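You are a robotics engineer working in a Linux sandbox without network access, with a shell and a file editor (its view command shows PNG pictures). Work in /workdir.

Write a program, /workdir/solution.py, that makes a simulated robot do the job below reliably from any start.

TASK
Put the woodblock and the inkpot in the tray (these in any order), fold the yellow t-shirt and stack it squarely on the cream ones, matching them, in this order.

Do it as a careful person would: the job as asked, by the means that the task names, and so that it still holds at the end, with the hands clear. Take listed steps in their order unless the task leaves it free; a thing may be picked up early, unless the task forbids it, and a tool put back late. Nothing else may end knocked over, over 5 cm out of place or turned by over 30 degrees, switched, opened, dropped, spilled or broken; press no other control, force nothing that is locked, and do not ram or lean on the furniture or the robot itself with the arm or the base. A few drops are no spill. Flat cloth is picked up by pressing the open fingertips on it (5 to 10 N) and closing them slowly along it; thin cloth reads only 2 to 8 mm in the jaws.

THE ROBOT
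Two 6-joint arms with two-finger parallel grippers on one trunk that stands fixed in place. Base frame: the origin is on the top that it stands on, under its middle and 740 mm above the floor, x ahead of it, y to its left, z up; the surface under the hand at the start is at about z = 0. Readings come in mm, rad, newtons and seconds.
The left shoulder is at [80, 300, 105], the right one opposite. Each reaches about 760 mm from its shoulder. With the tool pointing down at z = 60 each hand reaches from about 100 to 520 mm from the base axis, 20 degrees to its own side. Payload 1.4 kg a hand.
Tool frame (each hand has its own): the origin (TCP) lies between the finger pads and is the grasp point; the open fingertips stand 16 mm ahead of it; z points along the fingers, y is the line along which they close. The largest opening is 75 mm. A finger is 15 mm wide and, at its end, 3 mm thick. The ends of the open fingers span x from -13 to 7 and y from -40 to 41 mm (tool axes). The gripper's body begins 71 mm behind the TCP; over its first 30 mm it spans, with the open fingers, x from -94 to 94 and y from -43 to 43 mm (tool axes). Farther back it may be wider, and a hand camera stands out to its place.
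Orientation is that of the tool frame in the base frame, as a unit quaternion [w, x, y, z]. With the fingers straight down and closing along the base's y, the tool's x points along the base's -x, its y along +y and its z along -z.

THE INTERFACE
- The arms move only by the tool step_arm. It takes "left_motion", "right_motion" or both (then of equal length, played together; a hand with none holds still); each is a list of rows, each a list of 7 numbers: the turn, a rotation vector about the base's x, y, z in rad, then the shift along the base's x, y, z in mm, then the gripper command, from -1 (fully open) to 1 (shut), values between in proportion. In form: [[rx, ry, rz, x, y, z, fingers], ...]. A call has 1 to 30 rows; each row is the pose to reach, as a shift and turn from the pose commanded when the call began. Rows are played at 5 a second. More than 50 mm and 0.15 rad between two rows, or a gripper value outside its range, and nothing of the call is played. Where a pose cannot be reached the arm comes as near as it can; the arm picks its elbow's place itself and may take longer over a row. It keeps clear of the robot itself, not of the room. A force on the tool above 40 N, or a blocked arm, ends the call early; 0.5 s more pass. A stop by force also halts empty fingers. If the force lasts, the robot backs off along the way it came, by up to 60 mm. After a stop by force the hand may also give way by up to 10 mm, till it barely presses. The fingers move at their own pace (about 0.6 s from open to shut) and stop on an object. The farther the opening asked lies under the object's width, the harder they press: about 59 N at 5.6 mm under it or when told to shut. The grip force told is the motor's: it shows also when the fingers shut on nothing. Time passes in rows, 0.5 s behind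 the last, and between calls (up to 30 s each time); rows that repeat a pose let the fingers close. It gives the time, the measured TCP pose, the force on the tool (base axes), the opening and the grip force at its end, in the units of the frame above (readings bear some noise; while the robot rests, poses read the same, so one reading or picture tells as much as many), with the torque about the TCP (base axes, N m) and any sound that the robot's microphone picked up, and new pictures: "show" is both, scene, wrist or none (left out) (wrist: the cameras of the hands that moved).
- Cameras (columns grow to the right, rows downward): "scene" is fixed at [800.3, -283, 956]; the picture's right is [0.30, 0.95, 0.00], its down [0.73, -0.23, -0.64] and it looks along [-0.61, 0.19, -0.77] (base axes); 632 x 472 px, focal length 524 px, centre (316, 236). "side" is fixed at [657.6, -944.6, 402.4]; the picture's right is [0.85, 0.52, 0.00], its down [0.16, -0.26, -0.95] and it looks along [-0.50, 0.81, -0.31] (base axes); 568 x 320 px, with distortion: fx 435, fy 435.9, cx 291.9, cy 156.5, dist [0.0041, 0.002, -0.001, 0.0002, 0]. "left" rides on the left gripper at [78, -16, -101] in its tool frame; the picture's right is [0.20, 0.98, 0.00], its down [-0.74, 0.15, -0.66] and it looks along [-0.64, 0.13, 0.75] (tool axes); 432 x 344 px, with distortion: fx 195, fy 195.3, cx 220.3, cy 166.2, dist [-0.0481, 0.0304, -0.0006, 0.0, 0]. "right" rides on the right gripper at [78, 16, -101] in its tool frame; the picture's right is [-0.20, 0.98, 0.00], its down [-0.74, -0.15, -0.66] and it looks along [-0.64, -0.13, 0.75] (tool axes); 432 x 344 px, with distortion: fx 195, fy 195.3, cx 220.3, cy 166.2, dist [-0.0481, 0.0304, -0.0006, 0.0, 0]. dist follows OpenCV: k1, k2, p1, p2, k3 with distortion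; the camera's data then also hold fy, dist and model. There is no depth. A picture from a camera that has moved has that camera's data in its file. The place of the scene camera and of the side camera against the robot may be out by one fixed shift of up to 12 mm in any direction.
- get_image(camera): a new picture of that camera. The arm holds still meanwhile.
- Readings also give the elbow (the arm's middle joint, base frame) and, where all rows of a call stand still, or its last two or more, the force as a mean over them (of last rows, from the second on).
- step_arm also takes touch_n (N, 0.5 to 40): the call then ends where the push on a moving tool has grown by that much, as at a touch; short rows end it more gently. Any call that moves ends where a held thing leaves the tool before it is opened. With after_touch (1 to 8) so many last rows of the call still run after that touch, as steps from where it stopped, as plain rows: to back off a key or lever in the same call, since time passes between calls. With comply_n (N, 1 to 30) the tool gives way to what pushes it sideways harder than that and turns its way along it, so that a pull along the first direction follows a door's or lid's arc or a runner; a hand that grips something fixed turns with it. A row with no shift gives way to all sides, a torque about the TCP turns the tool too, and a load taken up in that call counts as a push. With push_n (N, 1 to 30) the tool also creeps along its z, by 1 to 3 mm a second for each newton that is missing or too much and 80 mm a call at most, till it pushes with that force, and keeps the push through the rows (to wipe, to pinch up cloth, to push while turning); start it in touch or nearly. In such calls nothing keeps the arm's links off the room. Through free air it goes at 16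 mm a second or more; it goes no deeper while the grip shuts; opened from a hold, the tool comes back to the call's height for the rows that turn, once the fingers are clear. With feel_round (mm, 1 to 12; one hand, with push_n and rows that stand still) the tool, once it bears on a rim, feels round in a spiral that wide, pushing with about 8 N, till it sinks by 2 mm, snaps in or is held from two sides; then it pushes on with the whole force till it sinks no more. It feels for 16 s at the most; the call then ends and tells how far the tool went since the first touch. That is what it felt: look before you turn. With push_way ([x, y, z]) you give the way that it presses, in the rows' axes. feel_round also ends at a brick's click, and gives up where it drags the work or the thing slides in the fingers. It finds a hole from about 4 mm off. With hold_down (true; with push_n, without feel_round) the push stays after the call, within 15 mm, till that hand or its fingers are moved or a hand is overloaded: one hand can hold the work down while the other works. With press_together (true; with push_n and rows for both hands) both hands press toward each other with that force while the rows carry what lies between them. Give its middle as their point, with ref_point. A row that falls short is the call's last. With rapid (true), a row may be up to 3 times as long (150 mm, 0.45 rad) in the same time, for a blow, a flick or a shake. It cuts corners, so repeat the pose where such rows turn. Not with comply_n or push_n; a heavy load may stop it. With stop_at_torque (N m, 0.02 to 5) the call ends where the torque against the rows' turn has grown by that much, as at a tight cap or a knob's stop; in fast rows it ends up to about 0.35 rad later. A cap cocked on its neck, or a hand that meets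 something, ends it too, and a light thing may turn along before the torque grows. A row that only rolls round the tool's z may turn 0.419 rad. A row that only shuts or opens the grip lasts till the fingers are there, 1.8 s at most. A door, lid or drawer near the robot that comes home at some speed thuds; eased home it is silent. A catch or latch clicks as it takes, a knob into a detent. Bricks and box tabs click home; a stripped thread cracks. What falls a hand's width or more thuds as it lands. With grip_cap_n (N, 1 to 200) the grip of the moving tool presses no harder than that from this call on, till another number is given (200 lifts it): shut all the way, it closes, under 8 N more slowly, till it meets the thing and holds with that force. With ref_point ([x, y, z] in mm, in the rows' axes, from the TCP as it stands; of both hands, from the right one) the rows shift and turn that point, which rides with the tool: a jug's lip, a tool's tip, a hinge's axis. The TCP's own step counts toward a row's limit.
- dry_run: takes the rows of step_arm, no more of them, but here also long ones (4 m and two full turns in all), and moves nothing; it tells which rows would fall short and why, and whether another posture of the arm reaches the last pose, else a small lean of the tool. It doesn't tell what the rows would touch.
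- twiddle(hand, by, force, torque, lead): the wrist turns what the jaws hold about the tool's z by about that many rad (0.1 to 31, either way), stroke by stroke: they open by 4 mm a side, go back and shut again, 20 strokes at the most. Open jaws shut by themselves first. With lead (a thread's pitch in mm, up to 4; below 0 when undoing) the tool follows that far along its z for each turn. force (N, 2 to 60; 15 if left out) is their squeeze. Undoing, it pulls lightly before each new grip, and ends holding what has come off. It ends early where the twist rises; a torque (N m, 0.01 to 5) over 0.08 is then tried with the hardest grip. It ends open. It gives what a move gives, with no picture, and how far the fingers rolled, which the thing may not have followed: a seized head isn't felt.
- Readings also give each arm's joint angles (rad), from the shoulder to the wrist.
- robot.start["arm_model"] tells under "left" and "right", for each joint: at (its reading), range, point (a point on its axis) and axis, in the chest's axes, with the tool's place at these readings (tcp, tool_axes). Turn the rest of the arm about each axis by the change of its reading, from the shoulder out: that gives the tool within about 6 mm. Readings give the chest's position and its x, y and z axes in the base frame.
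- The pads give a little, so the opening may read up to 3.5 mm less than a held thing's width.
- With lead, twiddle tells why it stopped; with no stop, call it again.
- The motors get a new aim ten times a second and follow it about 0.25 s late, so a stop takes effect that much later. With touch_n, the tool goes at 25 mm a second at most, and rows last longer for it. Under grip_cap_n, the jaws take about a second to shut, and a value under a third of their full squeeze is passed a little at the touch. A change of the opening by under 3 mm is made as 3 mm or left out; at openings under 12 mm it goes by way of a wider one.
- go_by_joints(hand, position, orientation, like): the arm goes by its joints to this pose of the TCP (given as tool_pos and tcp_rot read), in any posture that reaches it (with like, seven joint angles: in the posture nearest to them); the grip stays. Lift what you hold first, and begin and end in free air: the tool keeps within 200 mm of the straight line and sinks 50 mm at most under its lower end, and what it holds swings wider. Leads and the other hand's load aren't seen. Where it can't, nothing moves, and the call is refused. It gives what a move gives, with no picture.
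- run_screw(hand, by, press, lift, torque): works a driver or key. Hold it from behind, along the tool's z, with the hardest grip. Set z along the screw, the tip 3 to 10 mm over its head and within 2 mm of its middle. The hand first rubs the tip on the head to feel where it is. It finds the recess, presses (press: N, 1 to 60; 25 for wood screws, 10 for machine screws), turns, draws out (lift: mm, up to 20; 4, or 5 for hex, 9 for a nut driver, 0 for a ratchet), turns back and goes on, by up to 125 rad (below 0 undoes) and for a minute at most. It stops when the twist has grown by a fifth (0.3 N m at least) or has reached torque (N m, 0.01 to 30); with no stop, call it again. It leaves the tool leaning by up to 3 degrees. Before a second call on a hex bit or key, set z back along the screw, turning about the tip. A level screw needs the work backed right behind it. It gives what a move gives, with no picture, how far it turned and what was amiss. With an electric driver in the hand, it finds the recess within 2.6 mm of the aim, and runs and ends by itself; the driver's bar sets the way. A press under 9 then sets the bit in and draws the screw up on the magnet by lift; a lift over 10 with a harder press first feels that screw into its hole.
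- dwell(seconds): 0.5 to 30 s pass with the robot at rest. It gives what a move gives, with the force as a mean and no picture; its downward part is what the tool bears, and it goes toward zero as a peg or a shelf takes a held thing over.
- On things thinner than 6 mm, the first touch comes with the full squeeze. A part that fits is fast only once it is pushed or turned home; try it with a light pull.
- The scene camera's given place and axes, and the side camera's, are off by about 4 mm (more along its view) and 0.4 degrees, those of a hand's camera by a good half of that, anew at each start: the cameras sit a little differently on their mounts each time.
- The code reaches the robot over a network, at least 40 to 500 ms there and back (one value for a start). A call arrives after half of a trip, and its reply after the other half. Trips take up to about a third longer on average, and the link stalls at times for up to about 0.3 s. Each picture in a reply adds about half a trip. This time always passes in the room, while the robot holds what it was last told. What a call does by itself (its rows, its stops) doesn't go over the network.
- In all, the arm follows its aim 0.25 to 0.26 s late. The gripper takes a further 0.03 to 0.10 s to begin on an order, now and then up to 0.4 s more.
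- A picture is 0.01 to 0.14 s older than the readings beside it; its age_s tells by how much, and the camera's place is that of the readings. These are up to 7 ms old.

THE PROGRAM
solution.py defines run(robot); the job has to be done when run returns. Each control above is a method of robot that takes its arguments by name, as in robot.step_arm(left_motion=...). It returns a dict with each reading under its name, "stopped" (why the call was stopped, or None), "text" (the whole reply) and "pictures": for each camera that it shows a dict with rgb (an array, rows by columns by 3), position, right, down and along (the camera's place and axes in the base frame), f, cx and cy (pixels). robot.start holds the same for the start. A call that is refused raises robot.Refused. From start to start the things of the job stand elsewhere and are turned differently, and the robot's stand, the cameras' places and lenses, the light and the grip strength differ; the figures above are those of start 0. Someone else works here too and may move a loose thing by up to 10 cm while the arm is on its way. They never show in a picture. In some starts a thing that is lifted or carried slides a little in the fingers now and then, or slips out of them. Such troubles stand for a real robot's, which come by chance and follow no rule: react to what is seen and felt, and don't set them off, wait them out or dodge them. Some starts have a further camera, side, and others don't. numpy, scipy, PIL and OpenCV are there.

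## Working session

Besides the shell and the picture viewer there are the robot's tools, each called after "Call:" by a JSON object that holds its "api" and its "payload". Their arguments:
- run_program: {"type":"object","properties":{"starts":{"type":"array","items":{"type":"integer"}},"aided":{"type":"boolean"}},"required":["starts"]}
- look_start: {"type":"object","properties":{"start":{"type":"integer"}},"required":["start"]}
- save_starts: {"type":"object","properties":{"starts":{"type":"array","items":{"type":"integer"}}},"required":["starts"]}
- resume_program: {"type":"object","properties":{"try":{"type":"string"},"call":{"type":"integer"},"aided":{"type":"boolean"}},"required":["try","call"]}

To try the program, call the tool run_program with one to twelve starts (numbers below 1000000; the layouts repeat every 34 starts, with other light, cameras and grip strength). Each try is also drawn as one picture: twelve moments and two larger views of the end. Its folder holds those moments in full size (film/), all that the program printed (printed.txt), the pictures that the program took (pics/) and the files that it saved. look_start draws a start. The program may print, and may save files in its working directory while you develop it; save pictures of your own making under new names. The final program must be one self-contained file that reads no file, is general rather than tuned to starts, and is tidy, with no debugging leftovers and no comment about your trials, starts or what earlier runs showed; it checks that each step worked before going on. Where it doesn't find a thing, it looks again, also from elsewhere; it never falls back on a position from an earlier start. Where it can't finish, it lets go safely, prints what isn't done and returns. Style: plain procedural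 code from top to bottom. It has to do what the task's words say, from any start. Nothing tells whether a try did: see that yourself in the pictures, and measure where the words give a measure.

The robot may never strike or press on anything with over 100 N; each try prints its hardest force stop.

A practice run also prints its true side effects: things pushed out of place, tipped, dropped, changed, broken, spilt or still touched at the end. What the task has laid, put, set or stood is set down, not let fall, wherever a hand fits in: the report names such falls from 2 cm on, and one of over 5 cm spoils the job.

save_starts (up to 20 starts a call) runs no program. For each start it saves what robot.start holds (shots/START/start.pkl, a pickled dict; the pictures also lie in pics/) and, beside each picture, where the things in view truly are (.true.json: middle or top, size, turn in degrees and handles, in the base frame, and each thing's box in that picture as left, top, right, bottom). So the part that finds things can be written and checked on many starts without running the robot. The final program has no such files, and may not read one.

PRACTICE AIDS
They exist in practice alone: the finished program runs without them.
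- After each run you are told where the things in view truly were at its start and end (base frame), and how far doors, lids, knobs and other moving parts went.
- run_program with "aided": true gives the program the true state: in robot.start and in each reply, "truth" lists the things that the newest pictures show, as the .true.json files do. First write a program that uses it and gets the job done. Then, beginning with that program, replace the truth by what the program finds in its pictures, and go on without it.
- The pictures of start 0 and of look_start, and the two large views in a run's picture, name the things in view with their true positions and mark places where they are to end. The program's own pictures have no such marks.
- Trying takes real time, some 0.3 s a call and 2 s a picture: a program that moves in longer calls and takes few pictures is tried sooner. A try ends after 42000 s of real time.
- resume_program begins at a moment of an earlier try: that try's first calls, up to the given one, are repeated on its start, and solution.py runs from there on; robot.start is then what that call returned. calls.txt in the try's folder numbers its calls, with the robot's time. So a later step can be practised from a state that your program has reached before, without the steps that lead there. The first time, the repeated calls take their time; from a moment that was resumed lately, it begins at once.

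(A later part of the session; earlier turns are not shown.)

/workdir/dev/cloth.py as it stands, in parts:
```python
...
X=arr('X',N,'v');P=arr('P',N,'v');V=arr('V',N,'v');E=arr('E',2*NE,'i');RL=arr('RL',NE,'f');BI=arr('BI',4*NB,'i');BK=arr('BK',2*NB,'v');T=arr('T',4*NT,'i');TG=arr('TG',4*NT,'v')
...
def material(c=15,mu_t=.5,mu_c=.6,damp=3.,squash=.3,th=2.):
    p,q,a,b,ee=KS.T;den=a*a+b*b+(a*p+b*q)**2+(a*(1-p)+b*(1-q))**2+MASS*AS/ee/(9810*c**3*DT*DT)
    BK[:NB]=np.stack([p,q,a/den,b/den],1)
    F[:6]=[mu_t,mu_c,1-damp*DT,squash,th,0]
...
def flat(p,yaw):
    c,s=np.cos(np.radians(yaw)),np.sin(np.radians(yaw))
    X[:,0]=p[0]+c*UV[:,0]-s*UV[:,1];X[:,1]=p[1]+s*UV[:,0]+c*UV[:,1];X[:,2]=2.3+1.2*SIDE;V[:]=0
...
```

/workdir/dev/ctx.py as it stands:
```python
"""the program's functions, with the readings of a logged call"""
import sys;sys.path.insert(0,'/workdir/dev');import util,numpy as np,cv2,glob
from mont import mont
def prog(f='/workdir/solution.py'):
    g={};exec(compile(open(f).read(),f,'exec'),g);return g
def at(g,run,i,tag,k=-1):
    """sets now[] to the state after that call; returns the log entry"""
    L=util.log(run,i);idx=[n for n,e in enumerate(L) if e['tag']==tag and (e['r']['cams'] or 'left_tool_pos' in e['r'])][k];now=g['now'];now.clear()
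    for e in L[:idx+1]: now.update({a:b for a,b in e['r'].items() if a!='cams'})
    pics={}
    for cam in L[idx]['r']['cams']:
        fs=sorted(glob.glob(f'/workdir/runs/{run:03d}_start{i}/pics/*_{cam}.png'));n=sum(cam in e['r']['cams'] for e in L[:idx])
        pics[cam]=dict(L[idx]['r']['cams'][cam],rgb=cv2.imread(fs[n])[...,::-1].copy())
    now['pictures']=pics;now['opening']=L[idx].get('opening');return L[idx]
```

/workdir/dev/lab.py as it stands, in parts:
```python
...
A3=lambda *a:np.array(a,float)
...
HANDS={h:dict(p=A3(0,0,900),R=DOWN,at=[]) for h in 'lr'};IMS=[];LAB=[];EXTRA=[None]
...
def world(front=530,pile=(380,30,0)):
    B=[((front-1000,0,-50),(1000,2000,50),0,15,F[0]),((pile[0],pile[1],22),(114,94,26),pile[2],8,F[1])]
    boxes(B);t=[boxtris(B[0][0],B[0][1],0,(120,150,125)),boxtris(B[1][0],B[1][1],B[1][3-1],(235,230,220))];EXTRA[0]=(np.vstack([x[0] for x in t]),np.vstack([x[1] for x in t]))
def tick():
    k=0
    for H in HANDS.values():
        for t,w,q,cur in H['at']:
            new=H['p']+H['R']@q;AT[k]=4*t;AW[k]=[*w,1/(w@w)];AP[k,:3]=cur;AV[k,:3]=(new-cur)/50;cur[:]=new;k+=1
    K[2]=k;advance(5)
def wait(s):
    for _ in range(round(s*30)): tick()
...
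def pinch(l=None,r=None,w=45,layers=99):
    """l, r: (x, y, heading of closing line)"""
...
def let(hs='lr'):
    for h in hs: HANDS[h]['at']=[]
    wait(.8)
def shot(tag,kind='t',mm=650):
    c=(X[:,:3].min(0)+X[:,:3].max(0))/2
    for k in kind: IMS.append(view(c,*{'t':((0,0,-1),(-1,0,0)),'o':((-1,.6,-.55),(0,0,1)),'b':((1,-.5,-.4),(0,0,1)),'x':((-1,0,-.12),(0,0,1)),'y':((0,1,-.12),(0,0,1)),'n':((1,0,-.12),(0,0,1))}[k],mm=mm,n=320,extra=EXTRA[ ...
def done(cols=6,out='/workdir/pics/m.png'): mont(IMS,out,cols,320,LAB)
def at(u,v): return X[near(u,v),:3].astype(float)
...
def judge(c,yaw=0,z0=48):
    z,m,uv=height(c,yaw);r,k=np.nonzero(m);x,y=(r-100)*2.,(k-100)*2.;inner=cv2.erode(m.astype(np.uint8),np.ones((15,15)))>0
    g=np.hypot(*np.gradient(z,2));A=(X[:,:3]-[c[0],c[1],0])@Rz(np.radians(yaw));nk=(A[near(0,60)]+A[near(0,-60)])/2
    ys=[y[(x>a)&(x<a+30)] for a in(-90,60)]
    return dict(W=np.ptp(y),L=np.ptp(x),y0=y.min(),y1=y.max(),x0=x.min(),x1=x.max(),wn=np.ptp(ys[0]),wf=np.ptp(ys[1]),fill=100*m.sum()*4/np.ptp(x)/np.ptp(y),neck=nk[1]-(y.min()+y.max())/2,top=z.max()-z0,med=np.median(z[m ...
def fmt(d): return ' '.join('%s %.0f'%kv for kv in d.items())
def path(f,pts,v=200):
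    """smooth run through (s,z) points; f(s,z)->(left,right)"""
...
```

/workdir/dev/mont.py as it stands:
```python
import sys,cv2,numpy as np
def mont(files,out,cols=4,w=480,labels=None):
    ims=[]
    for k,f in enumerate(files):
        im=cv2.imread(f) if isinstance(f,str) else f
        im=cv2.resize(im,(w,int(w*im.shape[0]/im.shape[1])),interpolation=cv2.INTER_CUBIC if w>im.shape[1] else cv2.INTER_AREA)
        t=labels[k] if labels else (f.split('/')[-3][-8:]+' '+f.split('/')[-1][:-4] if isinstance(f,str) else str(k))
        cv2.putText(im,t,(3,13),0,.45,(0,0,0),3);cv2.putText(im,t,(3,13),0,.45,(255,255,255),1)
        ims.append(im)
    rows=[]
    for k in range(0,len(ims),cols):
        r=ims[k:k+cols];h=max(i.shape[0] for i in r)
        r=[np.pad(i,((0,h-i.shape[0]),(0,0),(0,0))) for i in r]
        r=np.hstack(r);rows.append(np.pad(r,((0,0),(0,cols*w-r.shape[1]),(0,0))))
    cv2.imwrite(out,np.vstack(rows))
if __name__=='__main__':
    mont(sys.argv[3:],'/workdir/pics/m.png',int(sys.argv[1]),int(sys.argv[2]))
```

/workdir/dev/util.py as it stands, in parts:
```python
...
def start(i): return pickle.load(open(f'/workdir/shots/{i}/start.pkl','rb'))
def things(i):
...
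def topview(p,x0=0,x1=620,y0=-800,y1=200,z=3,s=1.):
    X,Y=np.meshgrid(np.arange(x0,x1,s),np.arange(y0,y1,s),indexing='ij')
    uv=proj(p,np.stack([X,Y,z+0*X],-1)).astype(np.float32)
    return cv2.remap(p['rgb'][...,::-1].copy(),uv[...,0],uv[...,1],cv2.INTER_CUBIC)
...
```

View /workdir/pics/m.png

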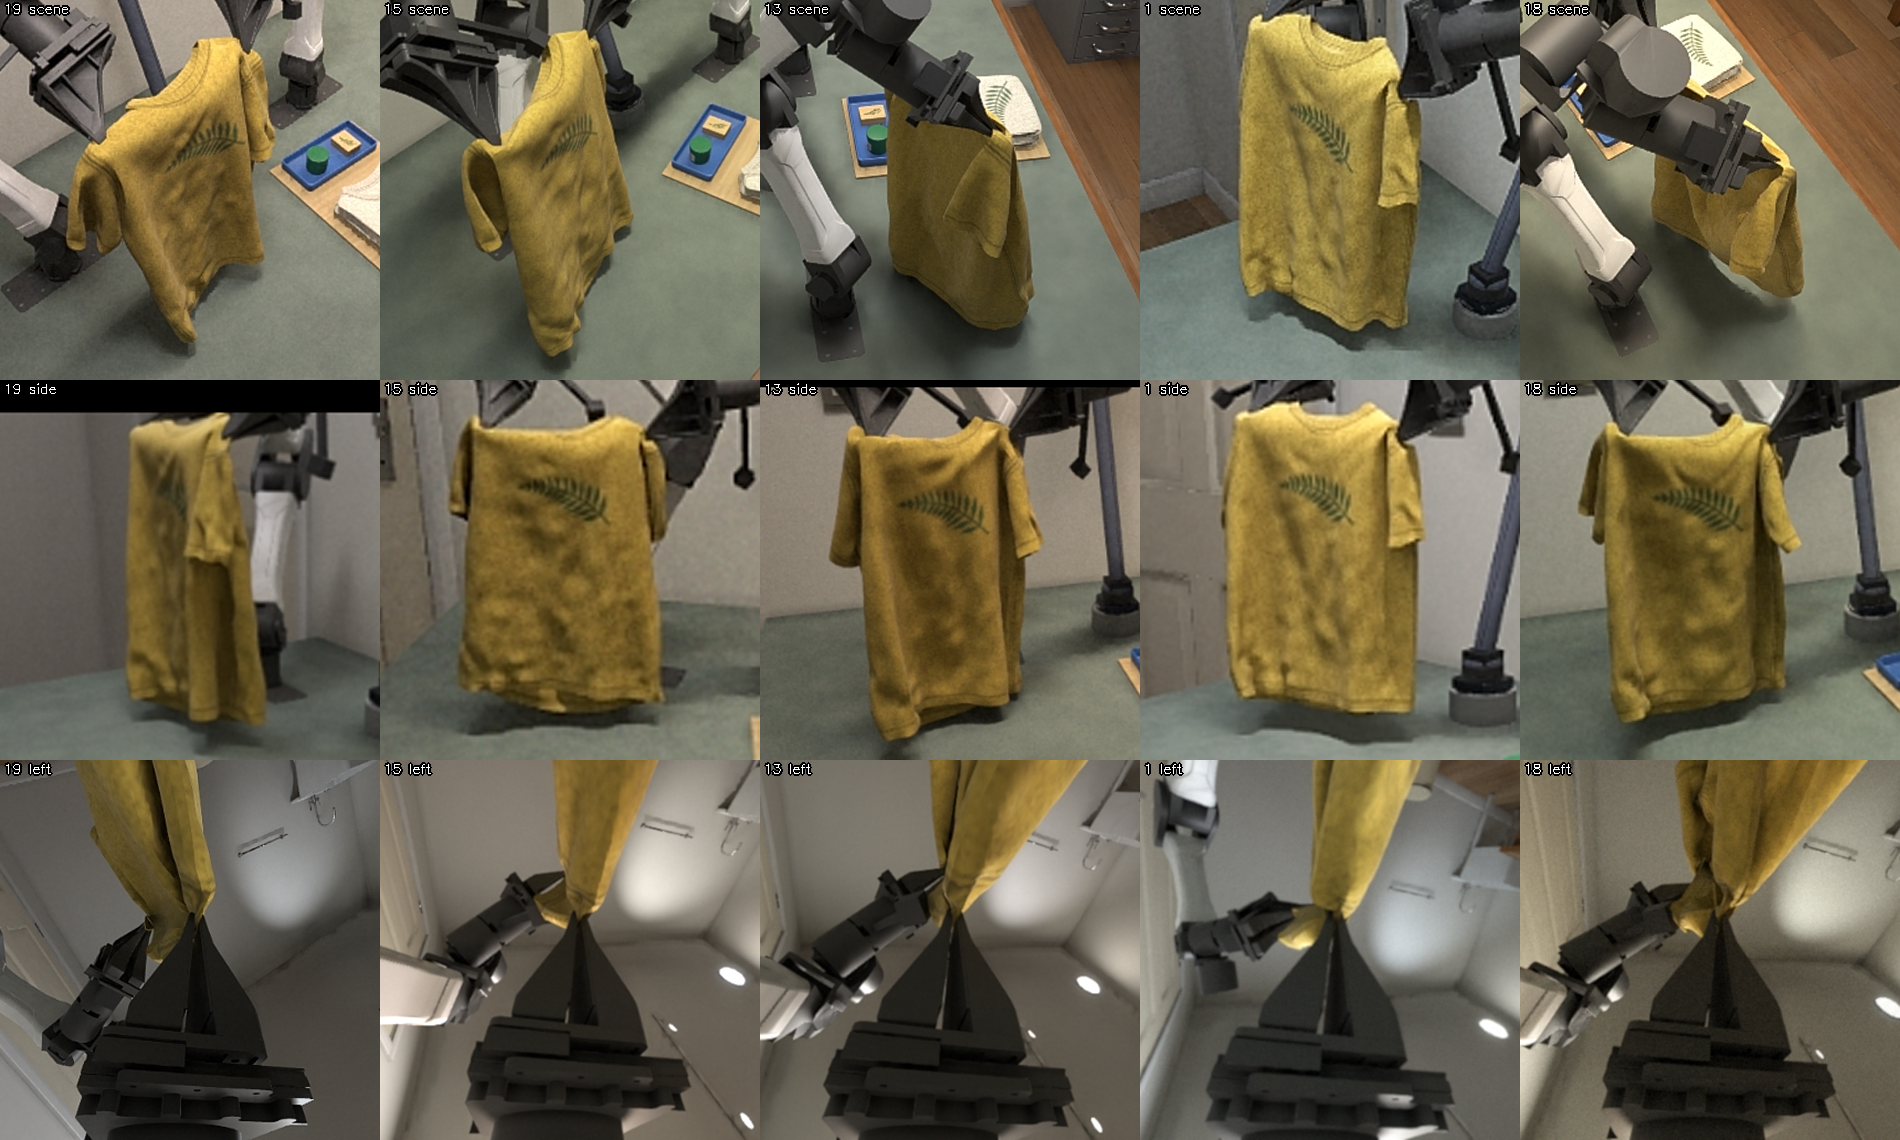

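```bash
cd /workdir/dev; cat > t7.py <<'E'
"""C-direct: half fold on the pile, then the side folds"""
from lab import *
import sys,os
MAT=[(15,.5,.6),(12,.6,.6),(17,.4,.8),(13,.8,.4)];mi=int(sys.argv[1]);material(*MAT[mi]);px,py=400,0
def run(f,pts,v=220):
    """f(*pt)->(tip left, tip right, rotvec deg)"""
    pts=np.array(pts,float);d=np.r_[0,np.cumsum(np.linalg.norm(np.diff(pts,axis=0),axis=1)+1e-3)];n=int(d[-1]/v*30)+1
    Q=np.stack([np.interp(np.r_[np.zeros(5),np.linspace(0,d[-1],n),np.full(5,d[-1])],d,pts[:,k]) for k in range(pts.shape[1])],1)
    Q=np.stack([np.convolve(Q[:,k],np.ones(6)/6,'valid') for k in range(Q.shape[1])],1)
    for q in Q:
        o=f(*q)
        for k,h in enumerate('lr'):
            H=HANDS[h];H['R']=Rot.from_rotvec(np.radians(o[2])).as_matrix()@H['R0'];H['p']=A3(*o[k])-16*H['R'][:,2]
        tick()
def grab(l,r,w):
    pinch(l,r,w=w)
    for H in HANDS.values(): H['R0']=H['R']
def half(v=135,sh=-40,s0=20,far=262,zf=182,end=44,sp=220,ins=8):
    f='/tmp/H%d_%d_%d.npy'%(mi,v,ins);x=px-114;u=np.interp(v,[56,142,246],[0,42,122])+ins
    world(2000,(-900,0,0));flat((x,py+sh),0);wait(.3);grab((x+u,py+sh+v,0),(x+u,py+sh-v,0),32)
    F=lambda s,z,t:((x+s,py+sh+v+3,z),(x+s,py+sh-v-3,z),(0,-t,0))
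    run(F,[(u,0,0),(200,300,30),(150,480,55),(s0-30,480,55)],350);world(2000,(px,py,0));wait(1.2);shot('hang','b',520)
    z0=48+440-u-14
    run(F,[(s0-30,480,55),(s0-15,z0+10,55),(s0,z0-5,55),(far,48+zf,30),(far,45+zf,30),(end+12,48+22,0),(end,48+8,0)],sp);let();wait(.3);shot('half','t',480)
    hem=[at(440,k)[0]-x for k in(-160,-88,0,88,160)];print('  hem',np.round(hem),'neck',round(at(0,56)[0]-x),'fold',round(X[:,0].max()-x),'top',round(X[:,2].max()-48))
def sides(sn=66,sf=27,v=88,w=45,pts=None,sp=200,sd=1):
    x0,x1=at(0,56)[0],X[abs(X[:,1]-py)<60,0].max();yc=(at(0,56)[1]+at(0,-56)[1])/2+sd*v;m=(x0+x1)/2
    grab((x1-sf,yc,90),(x0+sn,yc,90),w);xf,xn=x1-sf-m+px,x0+sn-m+px
    F=lambda s,z,t=0:((xf+2,py+sd*s,48+z),(xn-2,py+sd*s,48+z),(0,-t,0));y0=sd*(yc-py)
    run(F,[(y0,0),(y0-20,100),(0,300),(90,350)],300);wait(1);shot('hang2','y',450)
    run(F,[(90,350)]+(pts or [(70,319),(-105,168),(-105,164),(78,22),(82,12)]),sp);let();wait(.3)
if __name__=='__main__':
  for k,(a,b) in enumerate(eval(sys.argv[2])):
    half(**a);sides(**b);shot(str(k),'tx',330);print(mi,k,fmt(judge((px,py))))
  done(5,'/tmp/o%d.png'%(mi%2))
E
cat > two.sh <<'E'
#!/bin/bash
# two.sh script mat0 mat1 args
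s=$1;a=$2;b=$3;shift 3
(python3 $s $a "$@" >/tmp/a.txt 2>&1 & python3 $s $b "$@" >/tmp/b.txt 2>&1; wait); cat /tmp/a.txt /tmp/b.txt
python3 -c "
import cv2,numpy as np
a=np.hstack([cv2.imread('/tmp/o%d.png'%k) for k in (0,1)]);k=min(1,1800/a.shape[1]);cv2.imwrite('/workdir/pics/m.png',cv2.resize(a,None,fx=k,fy=k,interpolation=cv2.INTER_AREA))"
E
chmod +x two.sh; time ./two.sh t7.py 0 1 "[({},{}),(dict(v=108,end=32),{}),(dict(sh=0),{}),(dict(sh=-80),{}),(dict(v=160,end=60,zf=165),{})]"
```

```text
  hem [ 6. -4. -4. -4. -4.] neck -12 fold 207 top 20
0 0 W 200 L 216 y0 -90 y1 110 x0 -110 x1 106 wn 198 wf 196 fill 96 neck 5 top 43 med 24 sd 5 steep 2
  hem [50.  4. -9. -5. -0.] neck -9 fold 199 top 23
0 1 W 198 L 230 y0 -88 y1 110 x0 -126 x1 104 wn 194 wf 192 fill 93 neck 6 top 44 med 25 sd 6 steep 6
  hem [-3.  2. -1. -2. -6.] neck -13 fold 209 top 20
0 2 W 200 L 218 y0 -86 y1 114 x0 -110 x1 108 wn 192 wf 198 fill 95 neck 13 top 48 med 24 sd 8 steep 2
  hem [-6. -5. -8. -5.  4.] neck -12 fold 206 top 23
0 3 W 200 L 228 y0 -88 y1 112 x0 -114 x1 114 wn 192 wf 194 fill 92 neck -5 top 40 med 21 sd 6 steep 4
  hem [13. 16. 16. 14. 14.] neck -13 fold 216 top 21
0 4 W 202 L 224 y0 -92 y1 110 x0 -118 x1 106 wn 192 wf 196 fill 93 neck 1 top 53 med 25 sd 8 steep 9
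  hem [50. 11. -5. -4. -4.] neck -16 fold 204 top 19
1 0 W 194 L 226 y0 -76 y1 118 x0 -114 x1 112 wn 190 wf 190 fill 93 neck 15 top 54 med 19 sd 9 steep 5
  hem [ 60.   4. -10. -11.  12.] neck -12 fold 199 top 19
1 1 W 194 L 222 y0 -74 y1 120 x0 -120 x1 102 wn 186 wf 182 fill 92 neck 14 top 62 med 19 sd 11 steep 18
  hem [ 16. -10.  -8. -10.  24.] neck -18 fold 199 top 20
1 2 W 202 L 224 y0 -88 y1 114 x0 -116 x1 108 wn 196 wf 192 fill 92 neck 7 top 44 med 22 sd 6 steep 9
  hem [57. 23. -9. -1. 12.] neck -13 fold 202 top 27
1 3 W 200 L 224 y0 -84 y1 116 x0 -118 x1 106 wn 192 wf 198 fill 93 neck -4 top 43 med 25 sd 8 steep 6
  hem [20.  5.  3.  5. 12.] neck 22 fold 207 top 28
1 4 W 192 L 218 y0 -84 y1 108 x0 -122 x1 96 wn 184 wf 182 fill 90 neck -4 top 45 med 27 sd 6 steep 8
real	1m44.584s
user	3m23.683s
sys	0m0.770s
```

View /workdir/pics/m.png

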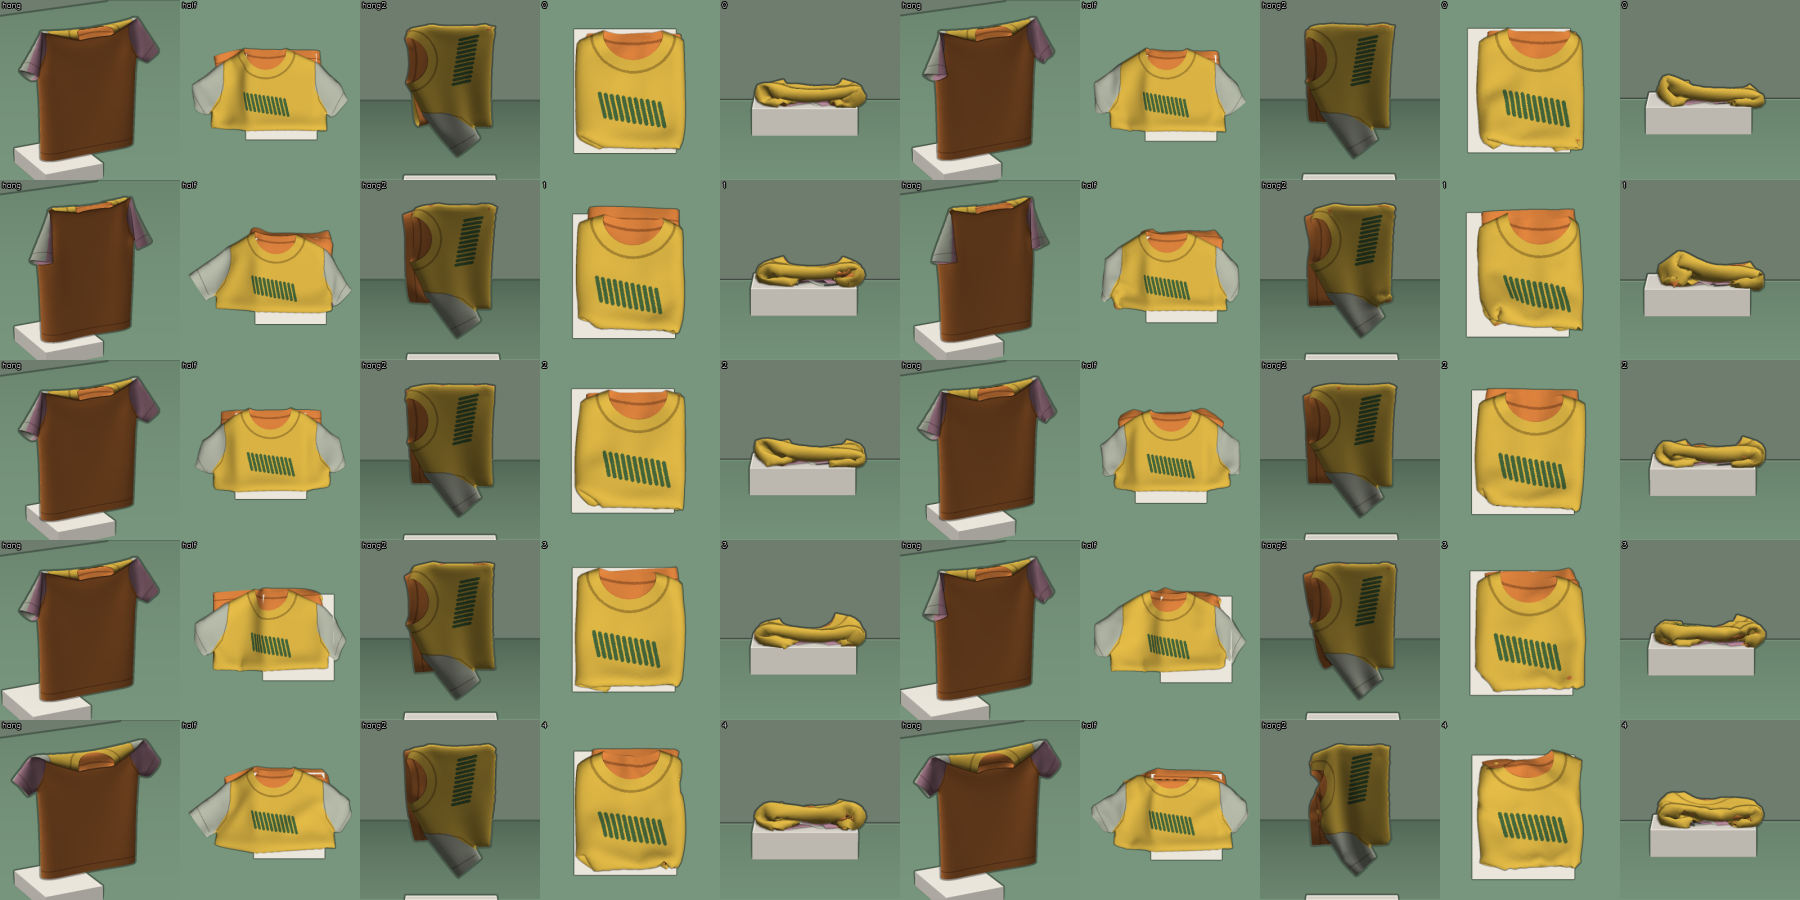

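```bash
cd /workdir/dev
cat > /tmp/v1.py <<'E'
import sys;sys.path.insert(0,'/workdir/dev')
from ctx import *
import os
np.set_printoptions(precision=0,suppress=True,linewidth=200)
g=prog('/workdir/dev/probe006.py')
for run in (6,):
  for i in (19,15,13,1,3,18,26,25,6,17,24,9):
    out=[]
    for nm in('inkpot','woodblock'):
      for tag in('_grip','_set'):
        e=at(g,run,i,nm+tag,-1);t=[x for x in e['r'].get('truth') or [] if x['name']==nm]
        if not t: out.append('-');continue
        R=g['tool_axes']('left');tip=g['tip_of']('left');d=np.array(t[0]['centre'])-tip
        # tool line at the centre's height
        p=tip+R[:,2]*(t[0]['centre'][2]-tip[2])/R[2,2];d=np.array(t[0]['centre'])-p
        out.append('%5.1f(z%3.0f,%3.0f)'%(d@R[:,1],tip[2],t[0]['centre'][2]))
    L=util.log(run,i);z=[(e['tag'][:4],h[0],round(e['r'][h+'_tool_pos'][2]+16*g['Rotation'].from_quat(np.roll(e['r'][h+'_tcp_rot'],-1)).as_matrix()[2,2])) for e in L if e['tag'].endswith('_pinch') for h in('left','right') if e['args'].get(h+'_motion')]
    print(i,*out,' '.join('%s%s%d'%k for k in z))
E
python3 /tmp/v1.py
python3 - <<'E'
import sys;sys.path.insert(0,'/workdir/dev')
from ctx import *
ims=[util.topview(util.start(i)['pictures']['scene'],-110,190,-440,440,0,2) for i in range(0,34)]
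mont(ims,'/workdir/pics/m.png',4,440,[str(i) for i in range(34)])
E
```

```text
19  -0.5(z 21, 20)   1.1(z 33, 32)   0.7(z 16, 10)   1.1(z 29, 22) cuffr2 shoul4 shour6 foldl8 foldr4 sidel12 sider17
15  -0.7(z 14, 20)  -3.3(z 27, 30)  -0.6(z  7, 10)  -3.2(z 19, 20) cuffr2 shoul7 shour2 sidel8 sider6
13   0.9(z 13, 20)  -4.2(z 26, 30)   0.6(z  4, 10)  -3.2(z 18, 21) cuffr2 shoul5 shour3 sidel7 sider14
1  -1.1(z 14, 20)   1.5(z 26, 31)  -0.0(z  8, 10)  -0.7(z 18, 20) cuffr2 shoul6 shour1 sidel12 sider4
3   2.8(z 14, 20)  10.4(z 27, 31)   0.9(z  8, 10)   8.7(z 20, 20) cuffr1
18  -0.8(z 15, 20)   3.4(z 27, 31)  -2.1(z  8, 10)   1.9(z 21, 24) cuffr2 shoul10 shour2 foldl13 foldr4 sidel15 sider4
26   0.9(z 14, 20)   2.3(z 29, 30)   2.7(z  9, 10)   2.4(z 23, 21) cuffr2 shoul11 shour0 foldl9 foldr1 foldl10 foldr2
25  -2.5(z 13, 20)  -5.6(z 28, 31)  -0.7(z  9, 10)  -5.5(z 24, 21) cuffr2 shoul11 shour0 foldl11 foldr1 foldl11 foldr2
6  -1.8(z 16, 20)  -9.3(z 31, 31)  -0.2(z  9, 10)  -8.6(z 23, 21) cuffr4
17  -0.2(z 13, 20)  -3.8(z 27, 30)  -0.3(z 10, 10)  -4.3(z 24, 21) cuffr3 shoul15 shour0 foldl23 foldr0 foldl24 foldr0
24  -1.1(z 14, 20)   4.4(z 26, 31)  -0.4(z  6, 10)   2.6(z 18, 22) cuffr6
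9   3.4(z 12, 20)   7.5(z 29, 31)   1.1(z  6, 10)   7.2(z 19, 21) cuffr11
```

View /workdir/pics/m.png

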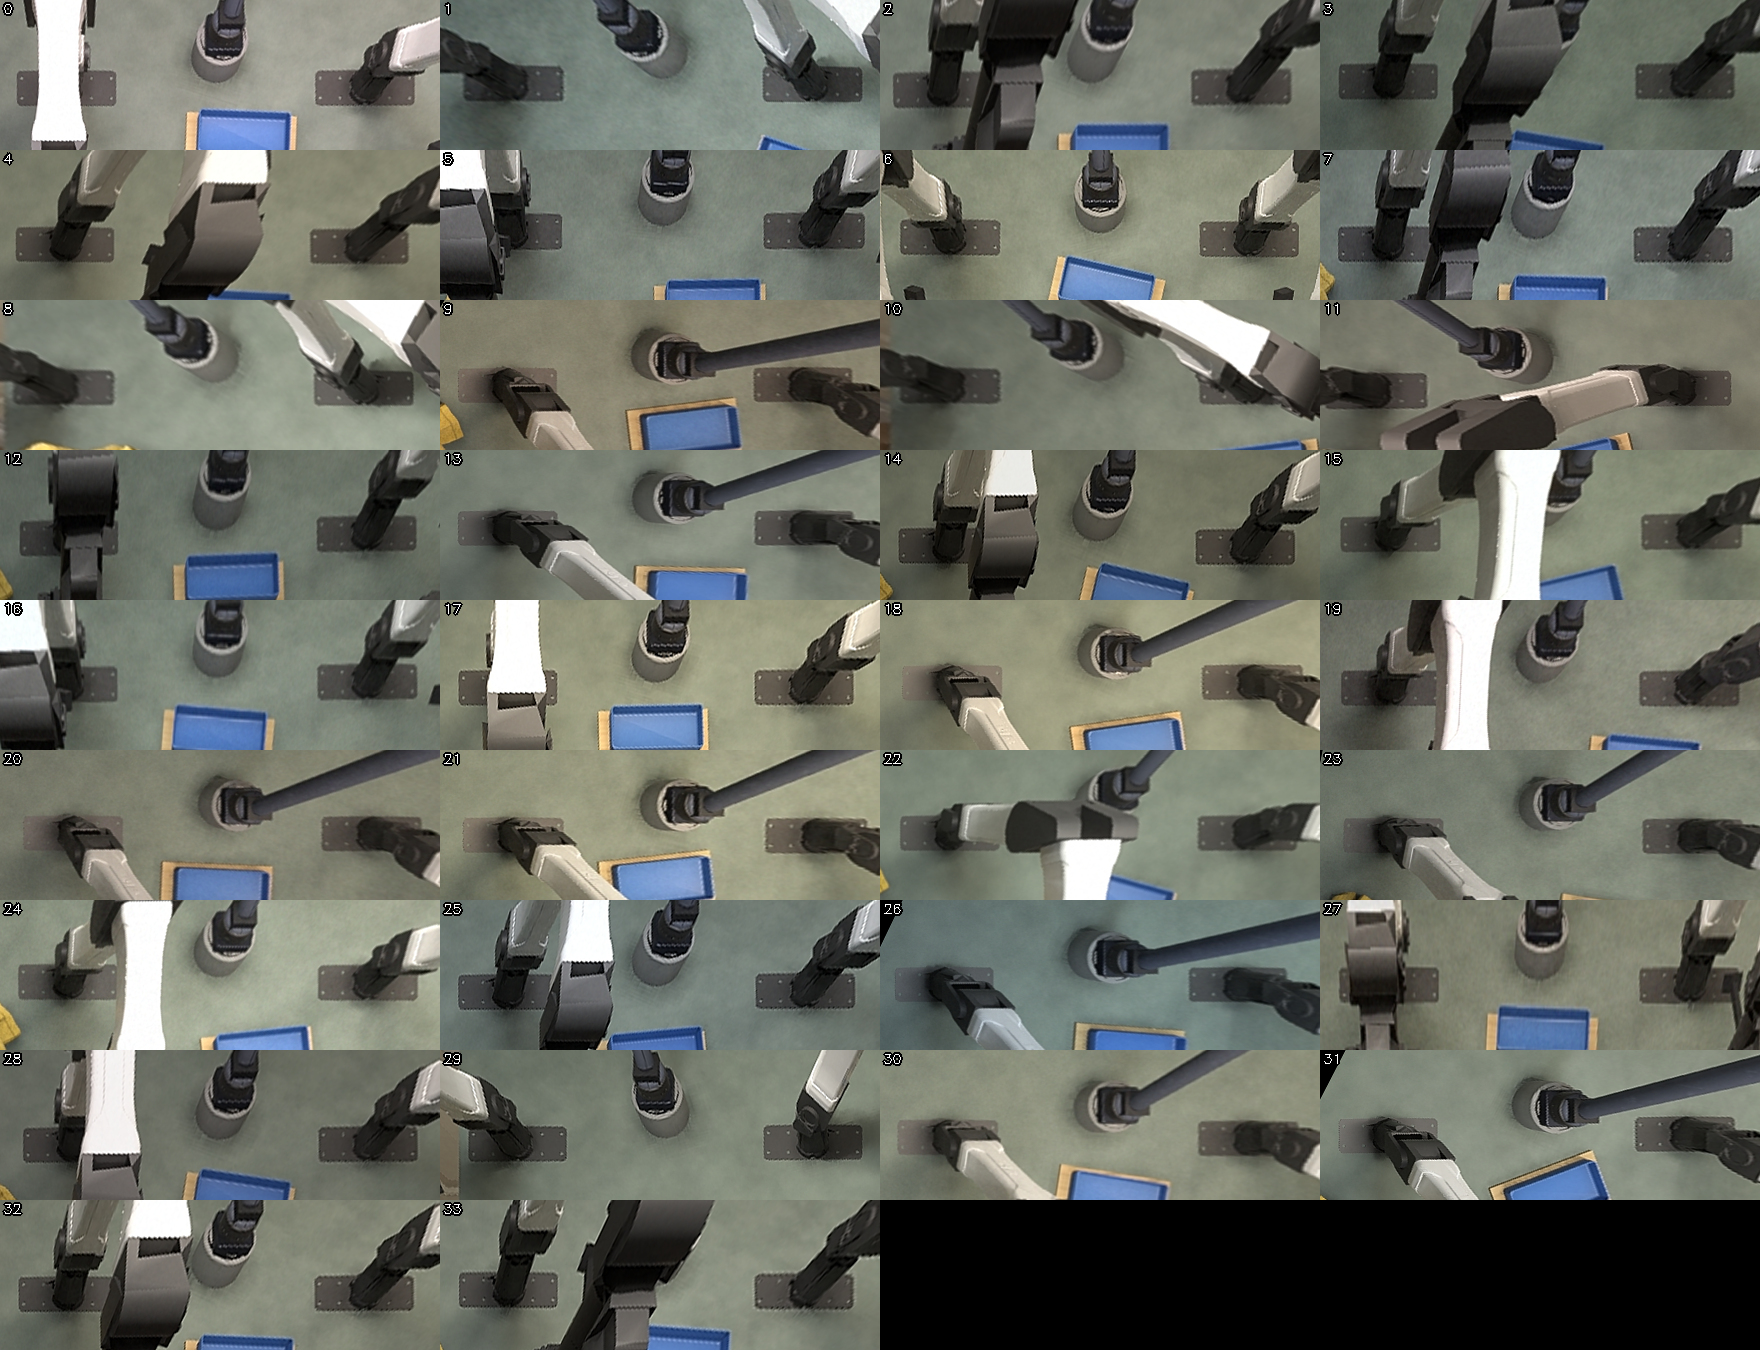

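```bash
cd /workdir/dev; cat > /tmp/v1.py <<'E'
import sys;sys.path.insert(0,'/workdir/dev')
from ctx import *
np.set_printoptions(precision=2,suppress=True,linewidth=200)
g=prog('/workdir/dev/probe006.py');ims=[];labs=[]
for i in (19,15,13,1,3,18,26,25,6,17,24,9):
    at(g,6,i,'look0');p=g['now']['pictures']['scene'];ims.append(util.topview(p,60,640,-200,760,10,2));labs.append(str(i))
mont(ims,'/workdir/pics/m.png',4,480,labs)
ims=[];labs=[]
for i in (19,13,26,9):
    for tag in('inkpot_hover','inkpot_carry','woodblock_hover','woodblock_carry','cuff_hover'):
        at(g,6,i,tag);p=g['now']['pictures']['right' if 'cuff' in tag else 'left'];ims.append(p['rgb'][...,::-1].copy());labs.append('%d %s'%(i,tag))
mont(ims,'/workdir/pics/m2.png',5,360,labs)
E
python3 /tmp/v1.py
```

```text
(no output)
```

View /workdir/pics/m.png

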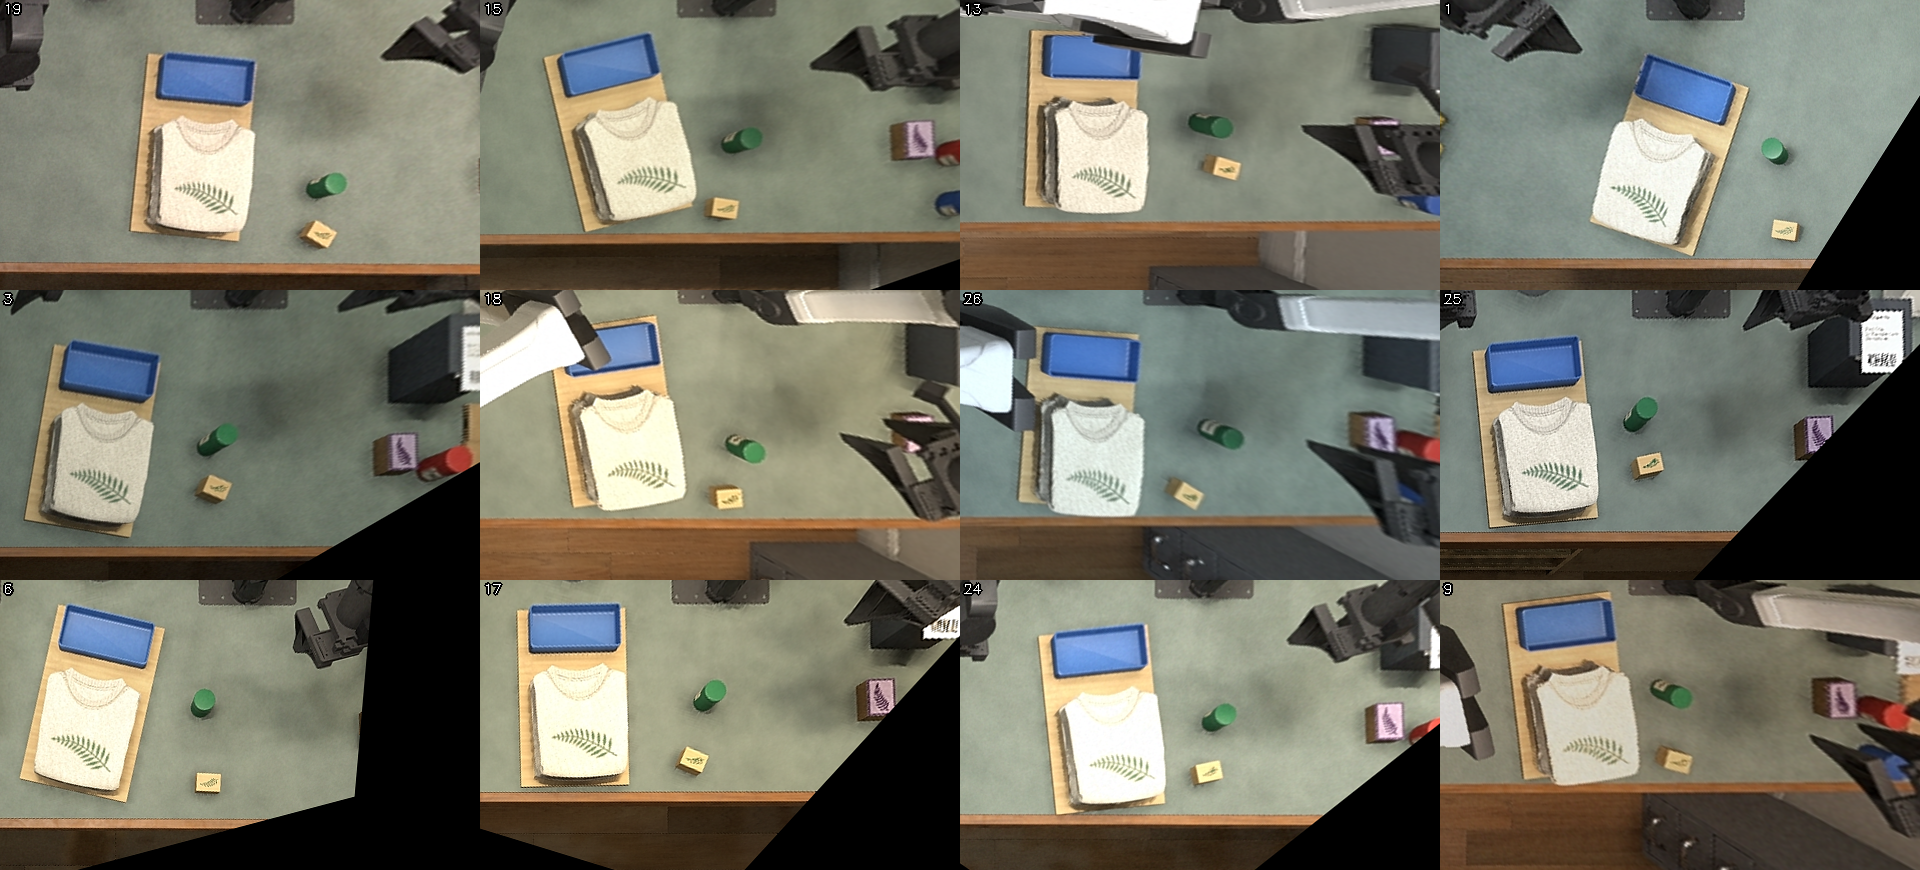

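View /workdir/pics/m2.png

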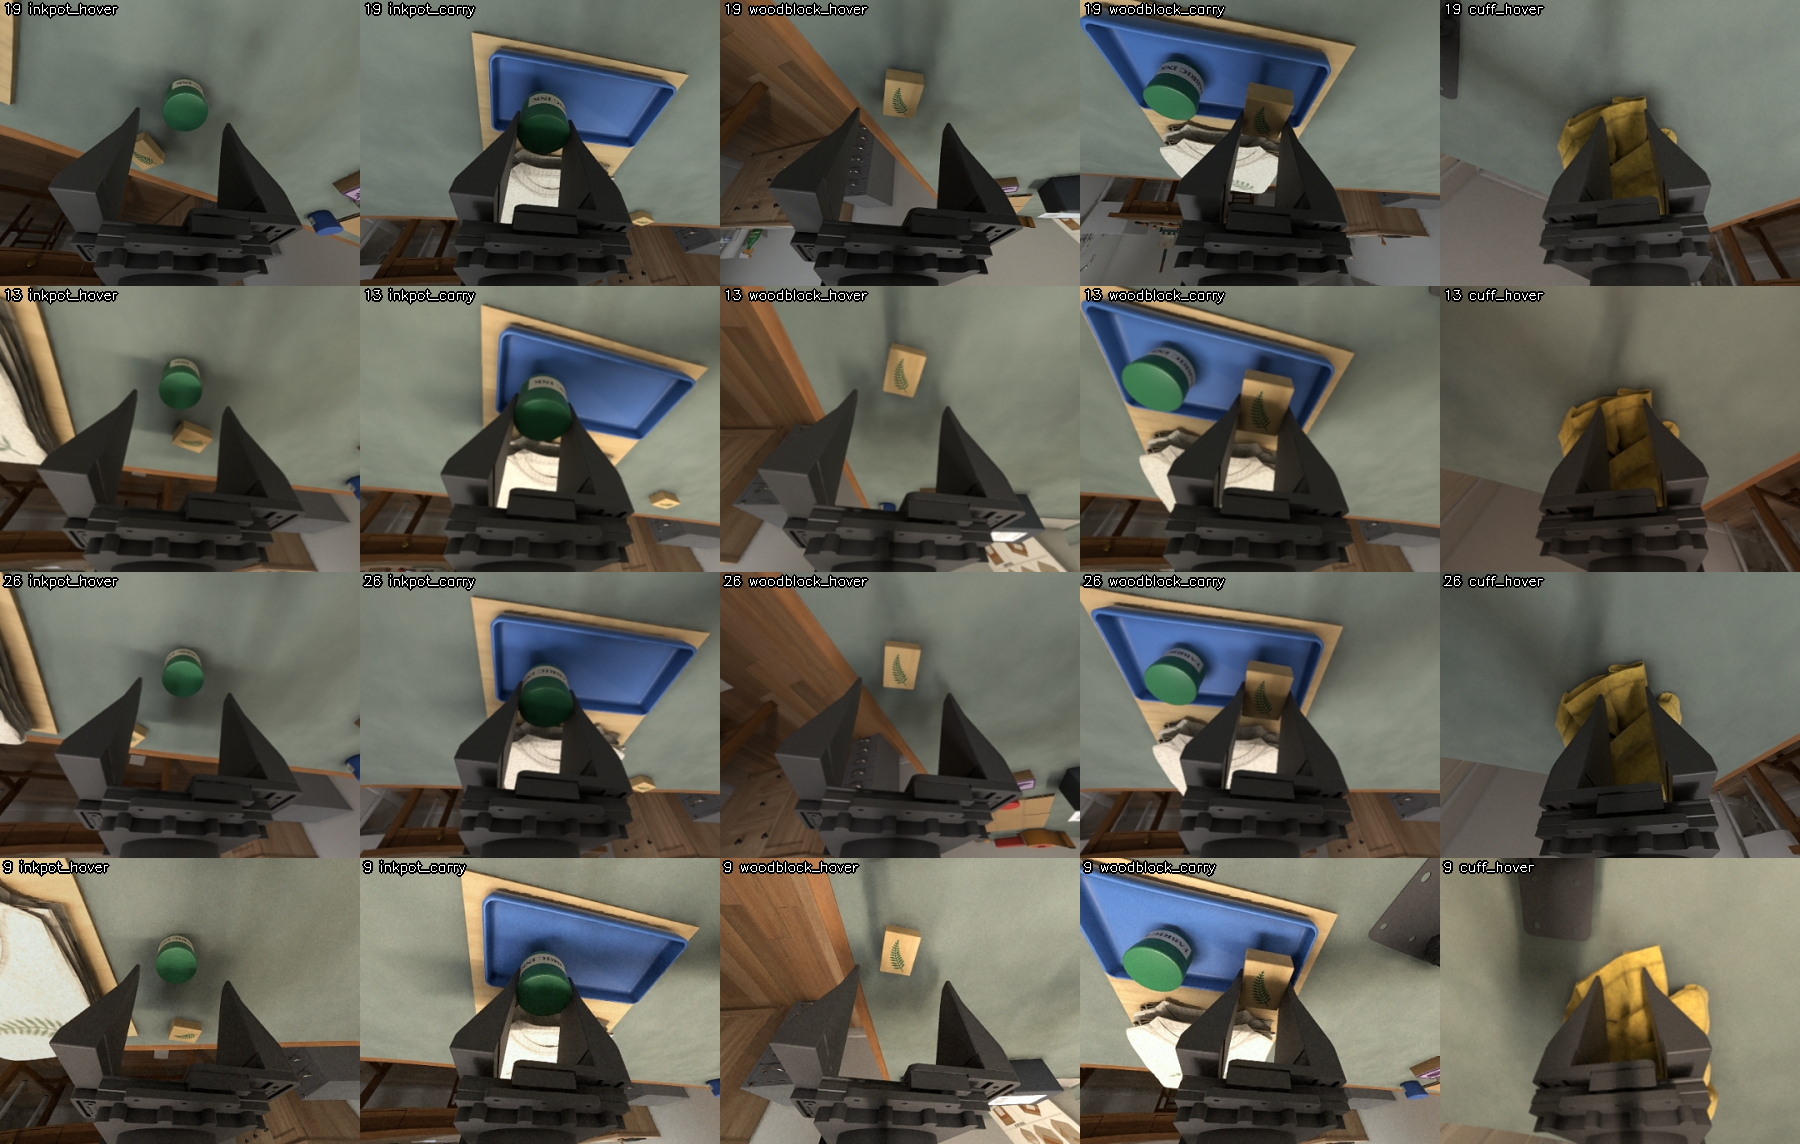

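```bash
cd /workdir/dev; cat > /tmp/v1.py <<'E'
import sys;sys.path.insert(0,'/workdir/dev')
from ctx import *
np.set_printoptions(precision=2,suppress=True,linewidth=200)
g=prog('/workdir/dev/probe006.py');ims=[];labs=[]
for i in (19,15,13,26,9,1):
    e=at(g,6,i,'look1');p=g['now']['pictures']['scene'];y=util.things(i)['yellow t-shirt'];oc=np.array(y['own_corners']);ad=g['heading_of'](oc[2]-oc[3])-g['heading_of']([144,-145]);heap=np.array([*y['centre'][:2],ad])
    a,b=np.meshgrid(np.arange(-160,160,1.),np.arange(-160,160,1.),indexing='ij');G=heap[:2]+a[...,None]*g['unit'](ad)+b[...,None]*g['unit'](ad+90)
    im=g['from_above'](p,p['rgb'][...,::-1].copy(),3,G);cv2.circle(im,(160-76,160+80),3,(0,0,255),1);ims.append(im);labs.append('%d ad %d'%(i,ad))
for run,S in((5,(0,6,22,17,28,19,15,1,8,11,3,13)),(6,(19,15,13,1,3,18,26,25,6,17,24,9))):
  for i in S:
    e=at(g,run,i,'look2',0);p=g['now']['pictures']['scene'];y=util.yel(e);c=y['centre'];ims.append(util.topview(p,c[0]-270,c[0]+270,c[1]-270,c[1]+270,5,540/320));labs.append('%d/%d %d %d'%(run,i,*y['neck'][:2]))
mont(ims,'/workdir/pics/m.png',6,320,labs)
E
python3 /tmp/v1.py; grep -h "lost\|moved\|STOP" ../runs/006*/printed.txt | head -20
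```

```text
STOP woodblock_carry stopped in row 5 (left hand): the held thing left the tool; the commanded pose is now the measured one []
woodblock lost [396.0, 208.0, 10.0]
inkpot moved
inkpot moved
```

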